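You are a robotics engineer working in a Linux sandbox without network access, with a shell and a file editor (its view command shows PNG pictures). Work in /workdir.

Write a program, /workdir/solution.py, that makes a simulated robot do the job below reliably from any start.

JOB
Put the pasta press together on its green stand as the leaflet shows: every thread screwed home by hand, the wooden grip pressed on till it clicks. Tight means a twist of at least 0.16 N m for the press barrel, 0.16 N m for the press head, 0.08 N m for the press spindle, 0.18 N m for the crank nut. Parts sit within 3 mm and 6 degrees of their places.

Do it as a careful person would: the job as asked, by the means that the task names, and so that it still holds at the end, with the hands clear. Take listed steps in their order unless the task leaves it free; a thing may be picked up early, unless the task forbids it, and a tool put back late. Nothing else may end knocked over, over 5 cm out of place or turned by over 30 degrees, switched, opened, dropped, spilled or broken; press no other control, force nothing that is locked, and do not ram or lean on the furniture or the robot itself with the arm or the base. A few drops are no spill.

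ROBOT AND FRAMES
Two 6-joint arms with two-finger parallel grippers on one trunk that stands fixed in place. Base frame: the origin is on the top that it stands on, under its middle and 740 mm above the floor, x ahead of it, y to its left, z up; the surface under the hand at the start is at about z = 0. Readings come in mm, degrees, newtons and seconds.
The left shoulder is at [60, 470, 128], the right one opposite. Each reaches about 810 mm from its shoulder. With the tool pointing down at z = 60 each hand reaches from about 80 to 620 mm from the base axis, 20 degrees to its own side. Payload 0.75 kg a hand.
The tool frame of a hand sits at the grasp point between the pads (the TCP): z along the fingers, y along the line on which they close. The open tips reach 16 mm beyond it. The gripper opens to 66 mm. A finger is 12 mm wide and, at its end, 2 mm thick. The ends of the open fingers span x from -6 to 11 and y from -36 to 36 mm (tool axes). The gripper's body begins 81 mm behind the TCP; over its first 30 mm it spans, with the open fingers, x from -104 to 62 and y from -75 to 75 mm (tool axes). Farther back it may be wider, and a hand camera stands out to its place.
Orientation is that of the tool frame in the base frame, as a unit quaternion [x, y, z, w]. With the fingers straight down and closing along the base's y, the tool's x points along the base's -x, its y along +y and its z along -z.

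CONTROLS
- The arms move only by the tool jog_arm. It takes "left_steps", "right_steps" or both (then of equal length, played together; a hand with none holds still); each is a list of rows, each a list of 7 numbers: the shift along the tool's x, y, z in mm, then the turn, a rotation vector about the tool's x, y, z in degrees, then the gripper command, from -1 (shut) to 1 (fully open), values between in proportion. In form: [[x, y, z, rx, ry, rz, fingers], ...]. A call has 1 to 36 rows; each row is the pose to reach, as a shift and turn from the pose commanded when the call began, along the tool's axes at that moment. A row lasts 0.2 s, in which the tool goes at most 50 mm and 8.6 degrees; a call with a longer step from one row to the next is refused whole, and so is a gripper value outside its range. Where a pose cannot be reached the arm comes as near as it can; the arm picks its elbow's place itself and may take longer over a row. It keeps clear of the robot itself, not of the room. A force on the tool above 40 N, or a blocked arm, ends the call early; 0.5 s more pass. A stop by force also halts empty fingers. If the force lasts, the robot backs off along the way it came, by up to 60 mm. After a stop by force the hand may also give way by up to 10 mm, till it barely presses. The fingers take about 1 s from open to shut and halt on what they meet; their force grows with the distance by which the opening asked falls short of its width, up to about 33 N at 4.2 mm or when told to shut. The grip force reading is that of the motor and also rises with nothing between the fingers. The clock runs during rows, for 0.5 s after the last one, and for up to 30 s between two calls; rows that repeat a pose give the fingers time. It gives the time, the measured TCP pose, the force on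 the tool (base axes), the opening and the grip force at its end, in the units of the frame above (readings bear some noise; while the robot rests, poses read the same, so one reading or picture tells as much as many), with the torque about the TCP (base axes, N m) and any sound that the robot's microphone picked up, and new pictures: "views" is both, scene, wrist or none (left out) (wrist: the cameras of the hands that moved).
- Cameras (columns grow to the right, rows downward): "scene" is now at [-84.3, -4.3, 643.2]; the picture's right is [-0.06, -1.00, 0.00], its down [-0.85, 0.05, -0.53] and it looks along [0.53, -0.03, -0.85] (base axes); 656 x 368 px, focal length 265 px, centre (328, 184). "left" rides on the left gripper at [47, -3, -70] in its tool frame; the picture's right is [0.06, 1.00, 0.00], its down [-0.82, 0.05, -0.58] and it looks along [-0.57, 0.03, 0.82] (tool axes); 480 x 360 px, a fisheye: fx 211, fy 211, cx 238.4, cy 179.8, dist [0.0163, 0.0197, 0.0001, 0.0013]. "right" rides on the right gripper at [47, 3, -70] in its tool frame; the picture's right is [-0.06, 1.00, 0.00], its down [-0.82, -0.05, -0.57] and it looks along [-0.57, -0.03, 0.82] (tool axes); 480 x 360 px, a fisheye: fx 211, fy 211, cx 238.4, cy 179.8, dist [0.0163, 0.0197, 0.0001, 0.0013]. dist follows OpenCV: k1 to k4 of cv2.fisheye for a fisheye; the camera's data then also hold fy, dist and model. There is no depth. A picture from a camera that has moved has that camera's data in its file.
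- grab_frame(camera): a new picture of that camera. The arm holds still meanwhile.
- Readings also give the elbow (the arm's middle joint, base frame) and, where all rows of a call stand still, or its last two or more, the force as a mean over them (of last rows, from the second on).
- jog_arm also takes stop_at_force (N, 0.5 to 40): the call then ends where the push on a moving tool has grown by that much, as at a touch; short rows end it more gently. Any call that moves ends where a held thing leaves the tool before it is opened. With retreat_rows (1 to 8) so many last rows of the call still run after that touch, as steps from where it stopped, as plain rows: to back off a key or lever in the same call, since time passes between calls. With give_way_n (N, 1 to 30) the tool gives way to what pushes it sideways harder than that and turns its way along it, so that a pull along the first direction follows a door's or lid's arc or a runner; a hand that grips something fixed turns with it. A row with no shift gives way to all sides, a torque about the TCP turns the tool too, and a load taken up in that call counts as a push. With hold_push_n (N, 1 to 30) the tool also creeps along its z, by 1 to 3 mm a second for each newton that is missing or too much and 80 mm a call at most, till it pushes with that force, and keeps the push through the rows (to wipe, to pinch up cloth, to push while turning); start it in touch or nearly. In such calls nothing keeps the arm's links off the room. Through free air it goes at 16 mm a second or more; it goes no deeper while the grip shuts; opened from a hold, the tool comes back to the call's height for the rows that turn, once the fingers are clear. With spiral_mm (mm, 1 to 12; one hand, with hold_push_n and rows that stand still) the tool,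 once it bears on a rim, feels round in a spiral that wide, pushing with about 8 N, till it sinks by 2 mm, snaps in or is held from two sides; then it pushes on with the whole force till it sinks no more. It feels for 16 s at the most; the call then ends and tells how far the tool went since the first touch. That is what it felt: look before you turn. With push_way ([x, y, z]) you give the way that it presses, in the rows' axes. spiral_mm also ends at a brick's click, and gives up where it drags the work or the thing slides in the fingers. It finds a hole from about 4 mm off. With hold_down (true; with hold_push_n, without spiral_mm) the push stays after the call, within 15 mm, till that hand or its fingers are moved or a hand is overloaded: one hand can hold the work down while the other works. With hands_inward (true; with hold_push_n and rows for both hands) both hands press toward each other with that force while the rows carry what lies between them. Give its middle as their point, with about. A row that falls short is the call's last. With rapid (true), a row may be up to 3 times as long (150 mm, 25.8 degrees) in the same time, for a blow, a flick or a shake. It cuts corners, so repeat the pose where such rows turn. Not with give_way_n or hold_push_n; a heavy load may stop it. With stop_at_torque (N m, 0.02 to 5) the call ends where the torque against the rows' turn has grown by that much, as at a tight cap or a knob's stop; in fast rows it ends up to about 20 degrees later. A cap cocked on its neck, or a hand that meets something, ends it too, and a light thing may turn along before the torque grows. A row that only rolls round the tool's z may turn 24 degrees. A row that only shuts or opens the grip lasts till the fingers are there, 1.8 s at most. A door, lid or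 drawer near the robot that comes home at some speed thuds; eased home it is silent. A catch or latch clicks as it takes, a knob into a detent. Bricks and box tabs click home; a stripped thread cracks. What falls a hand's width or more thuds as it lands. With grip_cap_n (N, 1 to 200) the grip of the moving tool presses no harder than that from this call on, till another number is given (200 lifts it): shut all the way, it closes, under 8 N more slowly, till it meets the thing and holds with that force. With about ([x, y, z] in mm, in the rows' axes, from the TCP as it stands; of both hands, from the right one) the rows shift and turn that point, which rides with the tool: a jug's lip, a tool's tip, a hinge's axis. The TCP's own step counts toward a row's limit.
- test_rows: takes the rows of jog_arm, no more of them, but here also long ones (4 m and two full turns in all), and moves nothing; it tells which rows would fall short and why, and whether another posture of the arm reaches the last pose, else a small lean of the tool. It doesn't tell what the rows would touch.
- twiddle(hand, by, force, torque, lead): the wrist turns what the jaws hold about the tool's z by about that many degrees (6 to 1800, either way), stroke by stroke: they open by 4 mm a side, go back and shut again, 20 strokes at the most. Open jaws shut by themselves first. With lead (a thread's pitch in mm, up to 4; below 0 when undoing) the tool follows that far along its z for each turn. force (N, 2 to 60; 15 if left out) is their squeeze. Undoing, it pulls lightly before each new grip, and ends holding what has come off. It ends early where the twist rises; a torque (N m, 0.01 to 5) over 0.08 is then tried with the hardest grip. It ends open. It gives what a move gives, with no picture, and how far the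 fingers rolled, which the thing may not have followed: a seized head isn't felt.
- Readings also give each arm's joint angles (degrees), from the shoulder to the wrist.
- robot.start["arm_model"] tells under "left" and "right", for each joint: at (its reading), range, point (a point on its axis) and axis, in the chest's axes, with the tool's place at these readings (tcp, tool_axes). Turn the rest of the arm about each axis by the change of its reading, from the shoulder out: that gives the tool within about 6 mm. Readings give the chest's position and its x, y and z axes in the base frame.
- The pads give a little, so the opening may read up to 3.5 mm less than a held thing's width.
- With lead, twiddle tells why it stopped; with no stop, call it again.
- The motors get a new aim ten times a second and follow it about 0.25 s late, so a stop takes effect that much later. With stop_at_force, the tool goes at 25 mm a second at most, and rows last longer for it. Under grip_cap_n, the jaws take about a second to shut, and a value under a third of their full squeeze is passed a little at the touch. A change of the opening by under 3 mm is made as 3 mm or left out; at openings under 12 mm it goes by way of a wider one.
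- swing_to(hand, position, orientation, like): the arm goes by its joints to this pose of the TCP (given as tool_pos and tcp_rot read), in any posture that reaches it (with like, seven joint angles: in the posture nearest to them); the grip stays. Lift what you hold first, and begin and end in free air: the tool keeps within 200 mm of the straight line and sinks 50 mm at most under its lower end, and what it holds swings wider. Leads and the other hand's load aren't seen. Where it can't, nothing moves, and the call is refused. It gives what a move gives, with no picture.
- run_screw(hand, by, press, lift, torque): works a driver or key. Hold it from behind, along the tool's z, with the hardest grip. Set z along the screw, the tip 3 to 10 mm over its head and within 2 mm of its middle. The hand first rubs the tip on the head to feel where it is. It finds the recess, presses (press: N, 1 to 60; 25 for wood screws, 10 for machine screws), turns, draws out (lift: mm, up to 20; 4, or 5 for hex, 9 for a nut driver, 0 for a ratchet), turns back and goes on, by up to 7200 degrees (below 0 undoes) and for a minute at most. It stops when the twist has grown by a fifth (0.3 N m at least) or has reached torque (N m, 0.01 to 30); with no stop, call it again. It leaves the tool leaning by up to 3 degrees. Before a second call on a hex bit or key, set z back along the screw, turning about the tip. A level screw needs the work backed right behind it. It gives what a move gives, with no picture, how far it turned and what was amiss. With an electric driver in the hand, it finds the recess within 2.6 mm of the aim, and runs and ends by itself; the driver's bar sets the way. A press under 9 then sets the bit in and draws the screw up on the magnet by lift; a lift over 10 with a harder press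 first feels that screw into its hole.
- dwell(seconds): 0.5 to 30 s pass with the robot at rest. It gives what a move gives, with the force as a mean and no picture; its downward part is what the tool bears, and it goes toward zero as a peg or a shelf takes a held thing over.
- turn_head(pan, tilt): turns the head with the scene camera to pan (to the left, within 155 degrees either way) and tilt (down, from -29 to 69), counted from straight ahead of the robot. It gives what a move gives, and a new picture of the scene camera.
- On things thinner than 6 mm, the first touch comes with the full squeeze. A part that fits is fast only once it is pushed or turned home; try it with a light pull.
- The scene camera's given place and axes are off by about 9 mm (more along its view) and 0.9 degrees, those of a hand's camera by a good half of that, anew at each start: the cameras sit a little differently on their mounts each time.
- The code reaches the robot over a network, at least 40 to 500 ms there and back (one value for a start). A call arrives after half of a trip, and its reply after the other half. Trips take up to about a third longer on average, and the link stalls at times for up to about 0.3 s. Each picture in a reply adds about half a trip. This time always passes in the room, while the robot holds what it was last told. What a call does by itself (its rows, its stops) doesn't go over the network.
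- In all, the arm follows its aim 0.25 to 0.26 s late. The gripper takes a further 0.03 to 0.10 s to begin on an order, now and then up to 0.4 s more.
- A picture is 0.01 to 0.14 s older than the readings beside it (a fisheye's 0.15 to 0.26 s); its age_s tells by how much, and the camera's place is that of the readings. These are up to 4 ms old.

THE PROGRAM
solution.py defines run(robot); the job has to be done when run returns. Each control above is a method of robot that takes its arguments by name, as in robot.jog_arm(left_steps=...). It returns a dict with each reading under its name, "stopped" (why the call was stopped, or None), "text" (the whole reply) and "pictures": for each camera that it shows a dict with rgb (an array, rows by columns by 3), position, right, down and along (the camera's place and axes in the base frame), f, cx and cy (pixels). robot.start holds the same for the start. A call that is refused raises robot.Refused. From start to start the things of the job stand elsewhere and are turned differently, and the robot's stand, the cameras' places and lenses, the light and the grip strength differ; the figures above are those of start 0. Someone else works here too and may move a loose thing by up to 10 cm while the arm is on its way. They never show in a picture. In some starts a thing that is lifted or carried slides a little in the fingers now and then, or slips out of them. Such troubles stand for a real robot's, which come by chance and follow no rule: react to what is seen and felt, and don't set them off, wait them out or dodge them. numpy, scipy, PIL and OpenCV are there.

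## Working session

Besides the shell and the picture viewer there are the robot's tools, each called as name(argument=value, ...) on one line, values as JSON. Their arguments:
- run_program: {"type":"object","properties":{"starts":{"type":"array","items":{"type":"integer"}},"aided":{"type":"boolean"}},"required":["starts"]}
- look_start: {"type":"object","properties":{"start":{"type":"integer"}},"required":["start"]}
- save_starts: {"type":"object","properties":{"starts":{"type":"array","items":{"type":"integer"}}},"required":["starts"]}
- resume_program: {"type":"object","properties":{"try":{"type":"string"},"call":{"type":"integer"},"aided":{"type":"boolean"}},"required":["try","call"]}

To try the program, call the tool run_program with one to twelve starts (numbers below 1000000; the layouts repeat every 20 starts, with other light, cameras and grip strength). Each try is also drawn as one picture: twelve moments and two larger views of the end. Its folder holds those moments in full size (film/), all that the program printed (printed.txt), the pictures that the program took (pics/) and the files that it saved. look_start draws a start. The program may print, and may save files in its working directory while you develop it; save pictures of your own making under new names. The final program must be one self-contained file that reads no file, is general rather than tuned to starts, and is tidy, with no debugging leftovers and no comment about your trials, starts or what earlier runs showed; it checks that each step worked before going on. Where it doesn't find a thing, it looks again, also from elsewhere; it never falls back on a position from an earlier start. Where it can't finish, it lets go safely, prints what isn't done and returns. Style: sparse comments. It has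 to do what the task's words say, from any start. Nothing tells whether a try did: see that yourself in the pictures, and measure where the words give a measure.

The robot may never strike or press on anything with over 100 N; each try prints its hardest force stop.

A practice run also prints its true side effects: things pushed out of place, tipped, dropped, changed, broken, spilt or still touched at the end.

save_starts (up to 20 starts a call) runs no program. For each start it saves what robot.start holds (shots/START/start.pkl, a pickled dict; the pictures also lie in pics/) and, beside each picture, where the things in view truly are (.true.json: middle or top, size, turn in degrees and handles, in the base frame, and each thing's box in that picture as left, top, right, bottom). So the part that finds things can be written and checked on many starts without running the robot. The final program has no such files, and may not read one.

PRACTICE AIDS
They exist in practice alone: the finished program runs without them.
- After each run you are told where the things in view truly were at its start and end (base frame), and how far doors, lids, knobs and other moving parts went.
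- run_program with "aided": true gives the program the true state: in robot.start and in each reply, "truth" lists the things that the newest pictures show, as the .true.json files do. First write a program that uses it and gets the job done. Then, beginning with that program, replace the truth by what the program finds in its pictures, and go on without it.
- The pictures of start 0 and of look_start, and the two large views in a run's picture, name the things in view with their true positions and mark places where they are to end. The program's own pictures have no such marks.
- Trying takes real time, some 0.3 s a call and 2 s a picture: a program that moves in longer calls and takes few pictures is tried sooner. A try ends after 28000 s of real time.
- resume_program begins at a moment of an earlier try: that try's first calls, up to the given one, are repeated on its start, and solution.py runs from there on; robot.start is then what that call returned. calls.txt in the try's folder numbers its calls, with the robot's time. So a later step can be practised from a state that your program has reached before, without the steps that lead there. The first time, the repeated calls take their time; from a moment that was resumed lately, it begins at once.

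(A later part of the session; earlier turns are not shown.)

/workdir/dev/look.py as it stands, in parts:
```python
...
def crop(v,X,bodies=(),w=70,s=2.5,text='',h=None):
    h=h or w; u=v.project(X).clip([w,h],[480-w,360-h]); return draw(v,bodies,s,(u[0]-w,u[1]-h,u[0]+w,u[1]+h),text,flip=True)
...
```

```bash
cd /workdir; sed -n 420,1000p solution.py
```

```text
            free &= self.depth(rays, [(shape, T)]) >= (level if shape.margin else np.inf)
        return cv2.resize(free.reshape(grid.shape[:2]).astype(np.float32), (width, height))

    def step(self, shape, T, spacing=3.2):
        return spacing * np.linalg.norm(carry(T, shape.middle) - self.eye) / self.focal[0]

    def contour(self, shape, T, others, spacing=3.2):
        """The edges that this view shows of a body: points, pixels moved per mm, pixels, normals, silhouette."""
        X, along, out, outer = shape.outline(carry(inv(T), self.eye), self.step(shape, T, spacing))
        X, along, out = carry(T, X), along @ T[:3, :3].T, out @ T[:3, :3].T
        uv, far = self.project(X), np.linalg.norm(X - self.eye, axis=1)
        keep = self.inside(uv)
        for side in (-1, 1):
            keep &= self.depth(unit(X + side * out * far[:, None] / 130 - self.eye), others) > far - 1 + 3 * (side > 0)
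        normal = unit(self.project(X + 0.1 * along) - uv)[:, ::-1] * [1, -1]
        gain = ((self.project(X + 0.1 * out) - uv) * normal).sum(1)[:, None] * 10
        return X[keep], (out * np.abs(gain))[keep], uv[keep], (normal * np.sign(gain))[keep], outer[keep]

    def edges(self, uv, normal, reach):
        """Offsets and weights of the edges found along each normal."""
        s = np.arange(-reach - 1, reach + 1.01, 0.5)
        across = (normal[:, ::-1] * [1, -1])[:, None, None] * np.array([-1.3, 0, 1.3])[:, None]
        f = sample(self.features, uv[:, None, None] + s[:, None, None] * normal[:, None, None] + across).mean(2)
        slope = np.linalg.norm(f[:, 3:-1] - f[:, 1:-3], axis=2)
        a, b, c = slope[:, :-2], slope[:, 1:-1], slope[:, 2:]
        offset = s[3:-3] + 0.25 * np.clip((c - a) / np.maximum(2 * b - a - c, 1e-6), -1, 1)
        weight = b ** 3 / (b ** 2 + 0.05 ** 2) / np.maximum(slope.max(1, keepdims=True), 1e-6)
        return offset, weight * ((b >= a) & (b > c))


def spread(shift, turn, axes=np.eye(3), about=(0, 0, 0)):
    """Columns of twists that say how far a pose may be off: mm along the axes, degrees about them through a point."""
    basis = np.zeros((6, 6))
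    basis[:3, :3], basis[3:, 3:] = axes * shift, axes * turn * DEG
    basis[:3, 3:] = np.cross(about, basis[3:, 3:].T).T
    return basis


class Fit:
    """A body's pose, fitted to the edges in a view or a list of views, from a guess with a given spread."""

    def __init__(self, views, shape, guess, basis, others=(), reach=6, hidden=True):
        self.views = views if isinstance(views, list) else [views]
        self.view, self.camera, self.shape, self.pose = self.views[0], self.views[0].pose, shape, guess
        self.hiding = {view: list(others) + [(view.fingers, view.tool)] * hidden for view in self.views}
        self.score, self.count, self.covariance, self.surprise = 0.0, 0, basis @ basis.T, np.inf
        x = np.zeros(basis.shape[1])
        for span in [r for r in (24, 12, 6) if r <= reach] + [3, 3]:
            found = [(X, gain, *view.edges(uv, normal, span))
                     for view, (X, gain, uv, normal, _) in self.contours() if len(X) >= 8]
            if not found:
                return
            X, gain, offset, weight = map(np.concatenate, zip(*found))
            J = np.hstack([gain, np.cross(X - self.pose[:3, 3], gain)]) @ basis
            step = np.zeros(len(x))
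            for width in span * np.array([0.55, 0.42, 0.33, 0.27]):
                p = weight * np.exp(-0.5 * ((offset - (J @ step)[:, None]) / width) ** 2)
                total = p.sum(1)
                trust = total / (total + 0.08) / width ** 2 / 3
                H = (J.T * trust) @ J + np.eye(len(x))
                step = np.linalg.solve(H, (J.T * trust) @ ((p * offset).sum(1) / np.maximum(total, 1e-9)) - x)
            x += step
            self.pose = nudged(guess, basis @ x)
        self.score, self.count = np.minimum(total * 1.5, 1).mean(), len(X)
        self.covariance, self.surprise = basis @ np.linalg.solve(H, basis.T), np.linalg.norm(x)

    def contours(self):
        return [(view, view.contour(self.shape, self.pose, self.hiding[view])) for view in self.views]


def fuse(fits):
    """The mean pose of several fits, each trusted where it is sure."""
    floor = spread(0.5, 0.2)
    weights = [np.linalg.inv(fit.covariance + floor @ floor) for fit in fits]
    pull = sum(w @ between(fits[0].pose, fit.pose) for w, fit in zip(weights, fits))
    return nudged(fits[0].pose, np.linalg.solve(sum(weights), pull))


# ---------------------------------------------------------------- finding things

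# Each loose thing's colour, and the ways it comes to rest, as pitch or (pitch, roll): the usual one first.
LOOSE = {
    'die': ('copper', [(0,), (90,)]),
    'barrel': ('brass', [(94,), (0,), (180,)]),
    'piston': ('blue', [(0,), (90,)]),
    'head': ('brass', [(0,), (134,), (90,), (180,)]),
    'spindle': ('steel', [(90,)]),
    'crank': ('red', [(0,), (6, 90), (6, -90), (-14, 180)]),
    'nut': ('brass', [(0,), (90,)]),
    'grip': ('brown', [(83.6,), (0,), (180,)]),
    'holder': ('wood', [(0,)]),
}


def over_table(X):
    return (np.abs(X[..., :2] - [320, 0]) < [400, 600]).all(-1)


def colours(view):
    """Masks of the colours of the job's things, judged against the table's colour."""
    f = np.log(cv2.GaussianBlur(view.rgb, (0, 0), 0.7).astype(np.float32) + 6)
    light, red, blue = f.mean(2), f[..., 0] - f[..., 1], f[..., 2] - f[..., 1]
    grid = np.dstack(np.meshgrid(np.arange(0, f.shape[1], 6), np.arange(0, f.shape[0], 6))).reshape(-1, 2)
    ground = view.inside(grid) & over_table(view.point_at(grid, 0))
    u, v = grid[ground if ground.sum() > 200 else view.inside(grid)].T
    table = light[v, u] >= np.percentile(light[v, u], 70)
    light, red, blue = (c - np.median(c[v[table], u[table]]) for c in (light, red, blue))
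    slope = [cv2.Sobel(light, cv2.CV_32F, *order, scale=1 / 8) for order in ((1, 0), (0, 1))]
    shine = cv2.morphologyEx(light, cv2.MORPH_TOPHAT, cv2.getStructuringElement(cv2.MORPH_ELLIPSE, (9, 9)))
    glint = (np.hypot(*[s - cv2.medianBlur(s, 5) for s in slope]) / 0.057 + shine / 0.34) ** 2
    coppery = (red > 0.33) & (red > -0.6 * blue) | (red > 0.12) & (view.rgb[..., 0] > 244)
    plain = (np.abs(red) < 0.2) & (blue > -0.25)
    return {
        'brass': (blue < -0.36) & (red > 0.0) & (red < -0.6 * blue) & (light > -1.9),
        'copper': coppery & (blue < -0.15) & (red < -2.2 * blue) & (light > -1.3),
        'red': (red > 0.45) & (red > -2.5 * blue),
        'blue': (blue > 0.25) & (red < -0.15) & (light > -1.7),
        'brown': (red > 0.15) & (red < 0.7) & (blue < 0.03) & (red > -1.0 * blue) & (light < -0.5),
        'wood': (red > 0.07) & (red < 0.35) & (blue < -0.08) & (blue > -0.42) & (light > -1.1),
        'green': (red < -0.12) & (blue < 0.12) & (light < -0.4),
        'steel': glint / (glint + 1) * plain,
    }


def patches(mask, least=12):
    """Pixel coordinates of each patch in a mask."""
    mask = cv2.morphologyEx(mask.astype(np.uint8), cv2.MORPH_OPEN, np.ones((3, 3)))
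    count, labels, stats, _ = cv2.connectedComponentsWithStats(cv2.morphologyEx(mask, cv2.MORPH_CLOSE, np.ones((3, 3))))
    return [np.argwhere(labels == i)[:, ::-1] for i in range(1, count) if stats[i, cv2.CC_STAT_AREA] >= least]


def share(view, colour, uv):
    """The share of these pixels that show a colour."""
    uv = uv[view.inside(uv)]
    return sample(view.masks[colour].astype(np.float32), uv).mean() if len(uv) else 0.0


def spot_stand(view):
    """The best fit of the stand round a brass ring on green, in a view that may be off by degrees."""
    fits = []
    for patch in patches(view.masks['brass'], 30):
        ring = view.point_at(patch, 90)
        centre = (ring.min(0) + ring.max(0)) / 2
        if not 38 < np.ptp(ring, axis=0).max() < 80 or not over_table(centre):
            continue
        if share(view, 'green', view.project(circle(*centre[:2], 34, 82, 8)[0])) < 0.45:
            continue
        for yaw in np.array([0, 15, -15, 30, -30, 45, -45, 60, -60, 75, -75, 90]) * DEG:
            fits.append(Fit(view, SHAPES['stand'], frame(centre * [1, 1, 0], rz(yaw)), spread(10, (4, 4, 6)), reach=12))
            if fits[-1].score > 0.7:
                break
    return max(fits, key=lambda fit: fit.score * min(1, fit.count / 150), default=None)


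def spot_leaflet(views, others):
    """The leaflet's pose: a search for its pale face before a darker ground, then a fit of its edges."""
    grid = np.stack(np.meshgrid(np.arange(380, 660, 12.0), np.arange(-330, 331, 12.0), np.arange(-20, 21, 5) * DEG), -1)
    grid = grid.reshape(-1, 3)
    edge = [(y, 1.0, 0, 1) for y in np.linspace(-190, 190, 7)]
    edge += [(210 * side, t, side, 0) for side in (-1, 1) for t in (0.5, 0.7, 0.9)]
    votes = np.zeros(len(grid))
    for view in views:
        grey = np.log(cv2.GaussianBlur(view.features[..., 0], (0, 0), 1.5) + 0.05)
        free = view.free(others)
        shades = []
        for out in (-9, 9):
            x, y, z = np.transpose([(135 * (t + up * out / 297), y + side * out, 265 * (t + up * out / 297))
                                    for y, t, side, up in edge])
            c, s = np.cos(grid[:, 2:]), np.sin(grid[:, 2:])
            uv = view.project(np.stack([grid[:, :1] + c * x - s * y, grid[:, 1:2] + s * x + c * y, z + 0 * c], -1))
            shades.append(np.where(sample(free, uv)[..., 0] > 0.99, sample(grey, uv)[..., 0], np.nan))
        votes += np.nansum(np.clip(shades[0] - shades[1], 0, 0.5) - 0.2, axis=1)
    x, y, yaw = grid[np.argmax(votes)]
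    pose = frame((x, y, 0), rz(yaw))
    for reach in (12, 6):
        fits = [Fit(view, SHAPES['leaflet'], pose, spread((8, 8, 0.5), (0.2, 0.5, 3)), others, reach) for view in views]
        fits = [fit for fit in fits if fit.score > 0.6]
        if sum(fit.count for fit in fits) < 150:
            return None
        pose = fuse(fits)
    return pose


def likeness(name, fit):
    """How well a fit's edges and colours match a thing, and how much of the thing is in view."""
    colour, contrasts, counts, whole = LOOSE[name][0], [], [], 0
    for view, (_, _, uv, normal, outer) in fit.contours():
        whole += len(fit.shape.outline(carry(inv(fit.pose), view.eye), view.step(fit.shape, fit.pose))[0])
        uv, normal = uv[outer], normal[outer]
        contrasts.append(share(view, colour, uv - 2.5 * normal) - share(view, colour, uv + 3 * normal))
        counts.append(len(uv))
    if sum(counts) < 6:
        return 0.0, 0.0
    return fit.score * np.clip(0.4 + np.average(contrasts, weights=counts), 0, 1), fit.count / whole


def blots(view, name, free, height, least=0.9):
    """Where patches of a thing's colour and size meet a level, each as points."""
    for patch in patches(view.masks[LOOSE[name][0]] & (free > 0.5)):
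        ground = view.point_at(patch, height)
        far = np.linalg.norm(ground.mean(0) - view.eye)
        width = np.linalg.norm(np.ptp(patch, axis=0)) * far / view.focal[0]
        if over_table(ground.mean(0)) and far < 560 and least < width / SHAPES[name].size < 3.2:
            yield ground


def spot(view, name, others, free):
    """Fits of a thing, resting the usual way, at the patches of its colour, with their likeness."""
    shape, rest, found = SHAPES[name], at_rest(name, *LOOSE[name][1][0]), []
    for ground in blots(view, name, free, 6 if name == 'crank' else carry(rest, shape.middle)[2]):
        centre, long = ground.mean(0), np.linalg.eigh(np.cov(ground[:, :2].T))[1][:, 1]
        for yaw in np.arctan2(long[1], long[0]) + np.array([0, np.pi] if rest[2, 2] < 1 or name == 'crank' else [0]):
            guess = frame(centre * [1, 1, 0], rz(yaw)) @ rest
            fit = Fit(view, shape, guess, spread((6, 6, 0.7), (0.2, 0.2, 10), about=centre - guess[:3, 3]), others,
                      reach=12 if np.linalg.norm(centre - view.eye) < 260 else 6)
            like, part = likeness(name, fit)
            found.append((like * min(1, part + 0.25), fit))
    return found


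def spot_anyhow(views, name, others, place, slope):
    """The likeness and pose of a thing that lies in any way on a place, from close views.
    The slope tells how far aside its middle is for each mm of its height."""
    shape, found = SHAPES[name], [(0.0, None)]
    for way in LOOSE[name][1] + [(25,)] * (name in ('die', 'head', 'nut')):
        rest, plain = at_rest(name, *way), name != 'crank' and way[0] % 180 == 0
        for yaw in np.arange(0, 1 if plain else 360, 20 if shape.size > 40 else 30) * DEG:
            guess = frame(place + slope * carry(rest, shape.middle)[2], rz(yaw)) @ rest
            for slack in (1, 0.5):
                basis = slack * spread((7, 7, 2), (7, 7, 12), about=guess[:3, :3] @ shape.middle)
                fit = Fit(views, shape, guess, basis, others, reach=12 * slack)
                like, part = likeness(name, fit)
                lowest = carry(fit.pose, shape.cloud)[:, 2].min() - place[2]
                afloat = np.interp(lowest, (-8, -3, 4, 20), (0, 1, 1, 0.8))
                found.append((like * min(1, part + 0.5) * afloat, fit.pose))
                if like < 0.4:
                    break
                guess = fit.pose
    return max(found, key=by_score)


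def spot_spindle(views, others, floor, centre, half, yaws, cell=2.0):
    """The spindle mirrors the table, so it is found by its glints, in a map drawn from all views.
    Print has glints too, but not its outline."""
    def correlate(image, template):
        return cv2.matchTemplate(image.astype(np.float32), template.astype(np.float32), cv2.TM_CCORR)

    xs, ys = (middle + np.arange(-side - 52, side + 52.1, cell) for middle, side in zip(centre, half))
    ground = np.dstack(np.meshgrid(xs, ys, 12.5))
    ground[..., 2] += floor(ground)
    chart, weights = 0, 0.01
    for view in views:
        uv, far = view.project(ground), np.linalg.norm(ground - view.eye, axis=2)
        free = sample(cv2.erode(view.free(others, 22), np.ones((7, 7))), uv)[..., 0] * view.inside(uv)
        weight = free * (250 * (view.eye[2] - 12.5) / far ** 2) ** 4
        glints = cv2.GaussianBlur(view.masks['steel'], (0, 0), 0.8 * view.focal[0] / far.min())
        chart, weights = chart + weight * sample(glints, uv)[..., 0], weights + weight
    chart = chart / weights
    x, y = np.meshgrid(*[np.arange(-52, 52.1, cell)] * 2)
    poses = [frame(R=rz(yaw) @ ry(np.pi / 2)) @ frame((0, 0, -42)) for yaw in yaws]
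    matches, found = [], [(0.0, frame())]
    for pose in poses:
        local = carry(inv(pose), np.stack([x, y, 0 * x], -1).reshape(-1, 3))
        gap = SHAPES['spindle'].distance(local)
        look = np.interp(gap, [-2, 2, 7], [1, 0.25, 0]) * np.interp(local[:, 2], [38, 42, 70, 74], [1, 0.7, 0.7, 0.5])
        look, near = look.reshape(x.shape), gap.reshape(x.shape) < 14
        look = (look - look[near].mean()) * near
        power = np.maximum(correlate(chart ** 2, near) - correlate(chart, near) ** 2 / near.sum(), 0)
        matches.append(correlate(chart, look / np.linalg.norm(look)) / np.sqrt(power + 0.06 ** 2 * near.sum()))
< truncated lines 270-271 >
...or like, _ in found)):
        j, i = np.unravel_index(best.argmax(), best.shape)
        pose = shifted(poses[turn[j, i]], (xs[i] + 52, ys[j] + 52, 12.5))
        pose = shifted(pose, floor(carry(pose, (0, 0, 50))) * UP)
        basis = spread((2, 2, 0.8), (0.3, 0.3, 3), about=42 * pose[:3, 2])
        outline = Fit(views, SHAPES['spindle'], pose, basis, others)
        found.append((best[j, i] * min(1, outline.score / 0.55), pose))
        cv2.circle(best, (int(i), int(j)), int(30 / cell), 0, -1)
    return max(found, key=by_score)


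def square_yaw(sightings):
    """The turn of the spindle's square, from the sharpness of its edges in several (view, spindle's place)."""
    yaws = np.arange(0, 90, 1.5) * DEG
    shifts = np.dstack(np.meshgrid(*[np.arange(-1.5, 1.6, 0.5)] * 2)).reshape(-1, 1, 2)
    votes = np.zeros(len(yaws))
    for view, place in sightings:
        for i, yaw in enumerate(yaws):
            _, _, uv, normal, _ = view.contour(SQUARE, frame(place, rz(yaw)), [(view.fingers, view.tool)], 1.3)
            sides = [sample(view.features, uv + shifts + side * normal)[..., 0] for side in (-0.7, 0.7)]
            votes[i] += np.sqrt(np.abs(sides[0] - sides[1])).mean(1).max()
    peak = np.maximum(votes - np.percentile(votes, 75), 0)
    return np.angle(peak @ np.exp(4j * yaws)) / 4


# ---------------------------------------------------------------- calibration

# Likely sizes of an arm's errors: joint offsets, the camera mount's shift and turn, the base's shift.
ERROR_SIZE = np.r_[np.array([0.8, 0.5, 0.5, 2.5, 2.5, 2.5]) * DEG, 5, 5, 5, np.full(3, 0.5 * DEG), 8, 6, 1.5]


def calibrate(arms, stand, stand_fits, tip_fits):
    """Solves for each arm's errors, and returns the stand's pose."""
    def sighting(fit, shift, turn):
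        noise = spread(shift, turn, about=fit.camera[:3, 3] - fit.pose[:3, 3])
        weight = np.linalg.inv(np.linalg.cholesky(fit.covariance + noise @ noise.T))
        return fit.view, fit.camera, fit.pose, weight

    def unpack(x):
        errors = {arm: x[3 + 15 * i:18 + 15 * i] * ERROR_SIZE for i, arm in enumerate(arms)}
        return errors, nudged(stand, np.array([x[0] * 30, x[1] * 30, 0, 0, 0, x[2] * 0.1]))

    def misfit(x):
        errors, place = unpack(x)
        mounts = {arm: inv(nudged(arm.mount, errors[arm][6:12])) for arm in arms}
        out = [x]
        for view, camera, seen, weight in stands:
            tool = Linkage(view.arm.hand, errors[view.arm][12:]).forward(view.q + errors[view.arm][:6])
            out.append(weight @ between(seen, camera @ mounts[view.arm] @ inv(tool) @ place))
        for view, camera, seen, weight in tips:
            out.append(weight @ between(seen, camera @ mounts[view.arm]))
        return np.concatenate(out)

    stands, tips = [sighting(fit, 0.4, 0.09) for fit in stand_fits], [sighting(fit, 0.2, 0.1) for fit in tip_fits]
    start = np.concatenate([np.zeros(3)] + [arm.errors / ERROR_SIZE for arm in arms])
    errors, place = unpack(least_squares(misfit, start, loss='soft_l1', f_scale=2, max_nfev=12).x)
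    for arm in arms:
        arm.correct(errors[arm])
    return place


# ---------------------------------------------------------------- motion

class Trouble(Exception):
    """A step did not go as planned."""


class DeadEnd(Exception):
    """The job cannot be finished."""


class Room:
    """Where things are believed to be."""

    def __init__(self):
        self.poses, self.last_seen, self.heard = {}, {}, ''
        self.low, self.high = np.array([-700.0, -565, 0]), np.array([680.0, 565, 2000])
        self.fixtures = [(SHAPES['mast'], frame())] + [(SHAPES['foot'], frame(shoulder(h) * [1, 1, 0])) for h in SIDE]

    def bodies(self, skip=()):
        return self.fixtures + [(SHAPES[name], T) for name, T in self.poses.items() if name not in skip]

    def cover(self, skip=()):
        """The bodies that hide whatever lies on a floor."""
        return self.bodies(['stand', 'holder', *skip]) + [(SHAPES['bridge'], self.poses['stand'])]

    def floor(self, X):
        """The height of the table, the stand's plate or the holder under these points."""
        plate = (np.abs(carry(inv(self.poses['stand']), X)[..., :2]) < [59, 87]).all(-1)
        holder = 'holder' in self.poses and np.linalg.norm((X - self.poses['holder'][:3, 3])[..., :2], axis=-1) < 31
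        return 10.2 * plate + 32.0 * holder

    def forget(self, name):
        self.last_seen[name] = carry(self.poses.pop(name), SHAPES[name].middle)

    def clearance(self, X, skip=(), table=True, most=40, extra=(), margins=True):
        low, high = X.min(0), X.max(0)
        least = min(*(low - self.low), *(self.high - high), most) if table else most
        for shape, T in [*self.bodies(skip), *extra]:
            middle = carry(T, shape.middle)
            if np.linalg.norm(middle - np.clip(middle, low, high)) < shape.size + least:
                near = X[((X - middle) ** 2).sum(1) < (shape.size + max(least, 0)) ** 2]
                if len(near):
                    least = min(least, shape.distance(carry(inv(T), near)).min() - margins * shape.margin)
        return least


OPEN = 66.0
SAG = np.array([0, 0.95, 0.48, 0, 0, 0]) * DEG
FRICTION = np.array([0.15, 0.6, 0.4, 0.18, 0.18, 0.18]) * DEG
NIMBLE = np.array([0.4, 0, 0, 1, 1, 0])
TWISTY = np.array([0.1, 0.1, 0.1, 0.6, 0.6, 1])
STILL = np.eye(4)


def slide(A, B, step, turn=6.0):
    """Poses along the straight way from A to B, without A."""
    twist = between(A, B)
    n = int(max(np.linalg.norm(twist[:3]) / step, np.linalg.norm(twist[3:]) / DEG / turn)) + 1
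    return [nudged(A, twist * i / n) for i in range(1, n + 1)]


def camera_pose(picture):
    axes = Rotation.from_matrix(np.transpose([picture['right'], picture['down'], picture['along']]))
    return frame(picture['position'], axes.as_matrix())


class Arm:
    """One arm. Poses are true ones; joint errors, sag and friction are made up for in the commands."""

    def __init__(self, robot, room, hand):
        self.robot, self.room, self.hand, self.other = robot, room, hand, None
        self.nominal, self.links = Linkage(hand), Linkage(hand)
        self.errors, self.trim, self.way = np.zeros(15), np.zeros(6), np.zeros(6)
        self.opening, self.view, self.parked, self.failed = OPEN, None, False, []
        self.held, self.grasp, self.width = None, None, 0.0
        self.note(robot.start)
        self.mount = inv(self.read_pose) @ camera_pose(robot.start['pictures'][hand])
        self.aim = self.read_joints
        self.command = self.nominal.forward(self.aim - 0.7 * self.lag(self.aim))

    def correct(self, errors):
        self.aim = self.aim + errors[:6] - self.errors[:6]
        self.errors, self.links = errors, Linkage(self.hand, errors[12:])

    def note(self, reply):
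        h = self.hand
        self.read_pose = frame(reply[h + '_tool_pos'], Rotation.from_quat(reply[h + '_tcp_rot']).as_matrix())
        self.read_joints, self.gap = self.nominal.inverse(self.read_pose), reply[h + '_finger_gap']
        self.force = np.array(reply.get(h + '_mean force', reply[h + '_contact_force']))
        self.stopped, self.text = reply.get('stopped'), reply.get('text', '')
        self.room.heard += f" {reply.get('heard') or ''}"

    @property
    def joints(self):
        return self.read_joints + self.errors[:6]

    @property
    def tool(self):
        return self.links.forward(self.joints)

    @property
    def target(self):
        return self.links.forward(self.aim)

    @property
    def load(self):
        """The pose of the held part."""
        return self.tool @ inv(self.grasp)

    @property
    def foot(self):
        """The held part's origin in the tool's frame."""
        return inv(self.grasp)[:3, 3]

    def bodies(self, load=True):
        tool, at, _ = self.links.chain(self.joints)
        x, y, z = unit(at[4] - at[2])
        forearm = frame(at[2], pointing(np.arctan2(y, x), np.arccos(-z)))
        own = [(GRIPPER, tool), (fingers(round(self.gap)), tool), (SHAPES['forearm'], forearm)]
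        return own + [(SHAPES[self.held], self.load)] if self.held and load else own

    def lag(self, q):
        """How far the joints come to rest from their command, by weight and by friction."""
        reach = np.linalg.norm((self.links.forward(q)[:3, 3] - shoulder(self.hand))[:2])
        return (SAG - FRICTION * self.way) * [1, reach / 450, 1, 1, 1, 1]

    def commanded(self, q):
        self.way = np.clip(self.way + (q - self.aim) / (0.1 * DEG), -1, 1)
        self.aim = q
        return self.nominal.forward(q - self.errors[:6] - self.lag(q) + self.trim)

    def play(self, path, opening=None, hold=0, look=False, **options):
        """Runs a path of joint vectors, one a row."""
        self.opening = self.opening if opening is None else opening
        steps, last = [], self.command
        for q in list(path) + [path[-1] if len(path) else self.aim] * max(hold, 2 * look):
            steps += [(T, q, self.way) for T in slide(last, self.commanded(q), 49, 8.5)]
            last = steps[-1][0]
        for first in range(0, len(steps), 36):
            batch, start = steps[first:first + 36], self.command
            rows = [between(STILL, inv(start) @ T) / [1, 1, 1, DEG, DEG, DEG] for T, _, _ in batch]
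            rows = [[*row.round(3).tolist(), float(2 * self.opening / OPEN - 1)] for row in rows]
            if look and first + 36 >= len(steps):
                options['views'] = 'wrist'
            reply = self.robot.jog_arm(**{self.hand + '_steps': rows}, **options)
            self.note(reply)
            self.command = batch[-1][0]
            if self.stopped:
                self.resume(start, batch)
                break
            if 'out of reach' in self.text:
                short = np.abs(self.joints - batch[-1][1]).max() > 4 * DEG
                self.anchor()
                if short:
                    raise Trouble(f'the {self.hand} arm falls short')
        if self.held and self.gap < 5:
            name, self.held = self.held, None
            self.room.last_seen[name] = self.tool[:3, 3]
            raise Trouble(f'the {name} slipped out of the fingers')
        if self.held and self.gap < self.width - 8:
            self.grasp, self.width = inv(shifted(self.load, -18 * UP)) @ self.tool, self.gap
            raise Trouble(f'the {self.held} has slid far in the fingers')
        if look:
            self.look(reply.get('pictures'))

    def look(self, pictures=None):
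        """An idle arm creeps, so its pose is taken anew from the picture."""
        picture = (pictures or self.robot.grab_frame(camera=self.hand)['pictures'])[self.hand]
        self.read_joints = self.nominal.inverse(camera_pose(picture) @ inv(self.mount))
        self.view = View(self, picture)

    def resume(self, start, batch):
        """After a stop the command stands where the tool got to along the rows."""
        ways = [(T, q, way) for before, (after, q, way) in zip([start] + [step[0] for step in batch], batch)
                for T in slide(before, after, 0.5, 0.5)]
        self.command, _, self.way = min(ways, key=lambda step: np.linalg.norm(
            between(step[0], self.read_pose) * [1, 1, 1, 300, 300, 300]))
        if 'now the measured one' in self.text:
            self.command = self.read_pose
        self.aim = self.joints

    def anchor(self):
        """Reckons the command anew from the readings."""
        self.aim, self.trim = self.joints, np.zeros(6)
        self.command = self.commanded(self.aim)

    def follow(self, poses, **options):
        self.play([self.links.inverse(T) for T in poses], **options)

    def line(self, T, step=12.0, **options):
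        self.follow(slide(self.target, T, step), **options)

    def grip(self, opening, **options):
        self.play([], opening, hold=max(1, options.pop('hold', 0)), **options)

    def cloud(self, opening=None):
        parts = [GRIPPER.cloud, fingers(round(self.opening if opening is None else opening)).cloud]
        if self.held:
            parts.append(carry(inv(self.grasp), SHAPES[self.held].cloud))
        return np.vstack(parts)

    def clearance(self, path, cloud, extra=()):
        """The least distance of hand and arm from the room's things along a path of joint vectors."""
        chains = [self.links.chain(q) for q in path]
        hand = np.vstack([carry(T, cloud) for T, _, _ in chains])
        forearm = np.vstack([np.linspace(at[2], at[4], 8) for _, at, _ in chains])
        heel = np.array([self.links.heel(q) for q in path])
        return min(self.room.clearance(hand, extra=extra), self.room.clearance(forearm, most=78, extra=extra) - 38,
                   self.room.clearance(heel, most=65) - 25)

    def sweep(self, a, b, step=32.0):
        """Joint vectors from a to b, eased in and out, without a."""
        poses = [self.links.forward(q) for q in np.linspace(a, b, 7)]
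        twists = np.array([between(A, B) for A, B in zip(poses, poses[1:])])
        rate = np.linalg.norm(twists.reshape(-1, 2, 3), axis=2) / [step, 7.6 * DEG]
        n = int(6 * rate.max()) + 1
        pace = np.cumsum([0.5] + [1] * (n - 1) + [0.5, 0.15])
        return [a + (b - a) * t for t in pace / pace[-1]]

    def route(self, T, opening=None):
        """A path of joint vectors to T, round whatever is in the way, or None."""
        start, goal, other = self.aim, self.links.inverse(T), self.other.bodies()
        cloud = self.cloud(max(self.opening, opening or 0))
        ends = [(self.links.forward(q)[:3, 3], self.clearance([q], cloud, other)) for q in (start, goal)]

        def free(a, b, margin):
            for q in self.sweep(a, b, 12 + margin / 2):
                at = self.links.forward(q)[:3, 3]
                need = min(margin, *(room - 1 + margin / 80 * np.linalg.norm(at - end) for end, room in ends))
                if self.clearance([q], cloud, other) < need:
                    return False
            return True

        def aside(q, by, back=0, twist=0):
            pose = backed(shifted(self.links.forward(q), by), back)
            return np.clip(self.links.inverse(pose) + twist, JOINT_LOW, JOINT_HIGH)

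        def joined(stops):
            return [q for a, b in zip(stops, stops[1:]) for q in self.sweep(a, b)]

        def exposure(stops):
            """Least for a short way just above the things on the table, from where a load would not fall far."""
            return sum(140 + abs(self.links.forward(q)[2, 3] - 110) for q in joined([start, *stops, goal]))

        rng, detours = np.random.default_rng(0), [[], [np.r_[goal[0], start[1:]]], [np.r_[start[0], goal[1:]]]]
        for by in (50, 100, 170):
            detours += [[aside((start + goal) / 2, by * UP)], [aside(goal, 0, by)], [aside(start, 0, by)],
                        [aside(start, by * UP), aside(goal, by * UP)]]
        if self.held and not free(start, goal, 20):
            for shares in [(0.5,), (0.3, 0.7)] * 100:
```

```bash
cd /workdir; cat > /tmp/sh.py <<'EOF'
import sys,glob,re
from PIL import Image, ImageDraw
rows=[('1002',266),('1002',280),('1004',351),('1007',69),('1007',87),('1008',28),('1010',63),('1010',81),('1011',340)]
W,H=288,216
S=Image.new('RGB',(W*5,H*len(rows)))
for j,(s,n) in enumerate(rows):
    fs=sorted(glob.glob(f'runs/069_start{s}/pics/*.png'))
    num=lambda f:int(f.split('/')[-1][:3])
    pre=[f for f in fs if num(f)<=n][-3:]; post=[f for f in fs if num(f)>n][:2]
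    for i,f in enumerate(pre+post):
        im=Image.open(f).convert('RGB').resize((W,H),Image.LANCZOS)
        ImageDraw.Draw(im).text((3,3),f'{s} dwell {n}: '+f.split('/')[-1][:-4],fill=(255,255,0)); S.paste(im,(i*W,j*H))
S.crop((0,0,W*5,H*5)).save('v/a.png'); S.crop((0,H*5,W*5,H*9)).save('v/b.png')
EOF
python3 /tmp/sh.py; ls runs/069_start1000/pics | sed -n 1,60p | grep png | tr '\n' ' '
```

```text
000_left.png 000_right.png 000_scene.png 002_left.png 004_left.png 005_left.png 008_right.png 009_right.png 011_right.png 012_right.png 014_right.png 015_right.png 017_right.png 018_right.png 020_right.png 021_right.png 024_left.png 026_left.png 027_left.png 029_left.png 030_left.png 032_left.png 033_left.png 035_left.png 037_left.png 042_left.png 043_left.png 047_right.png 048_right.png 052_left.png 
```

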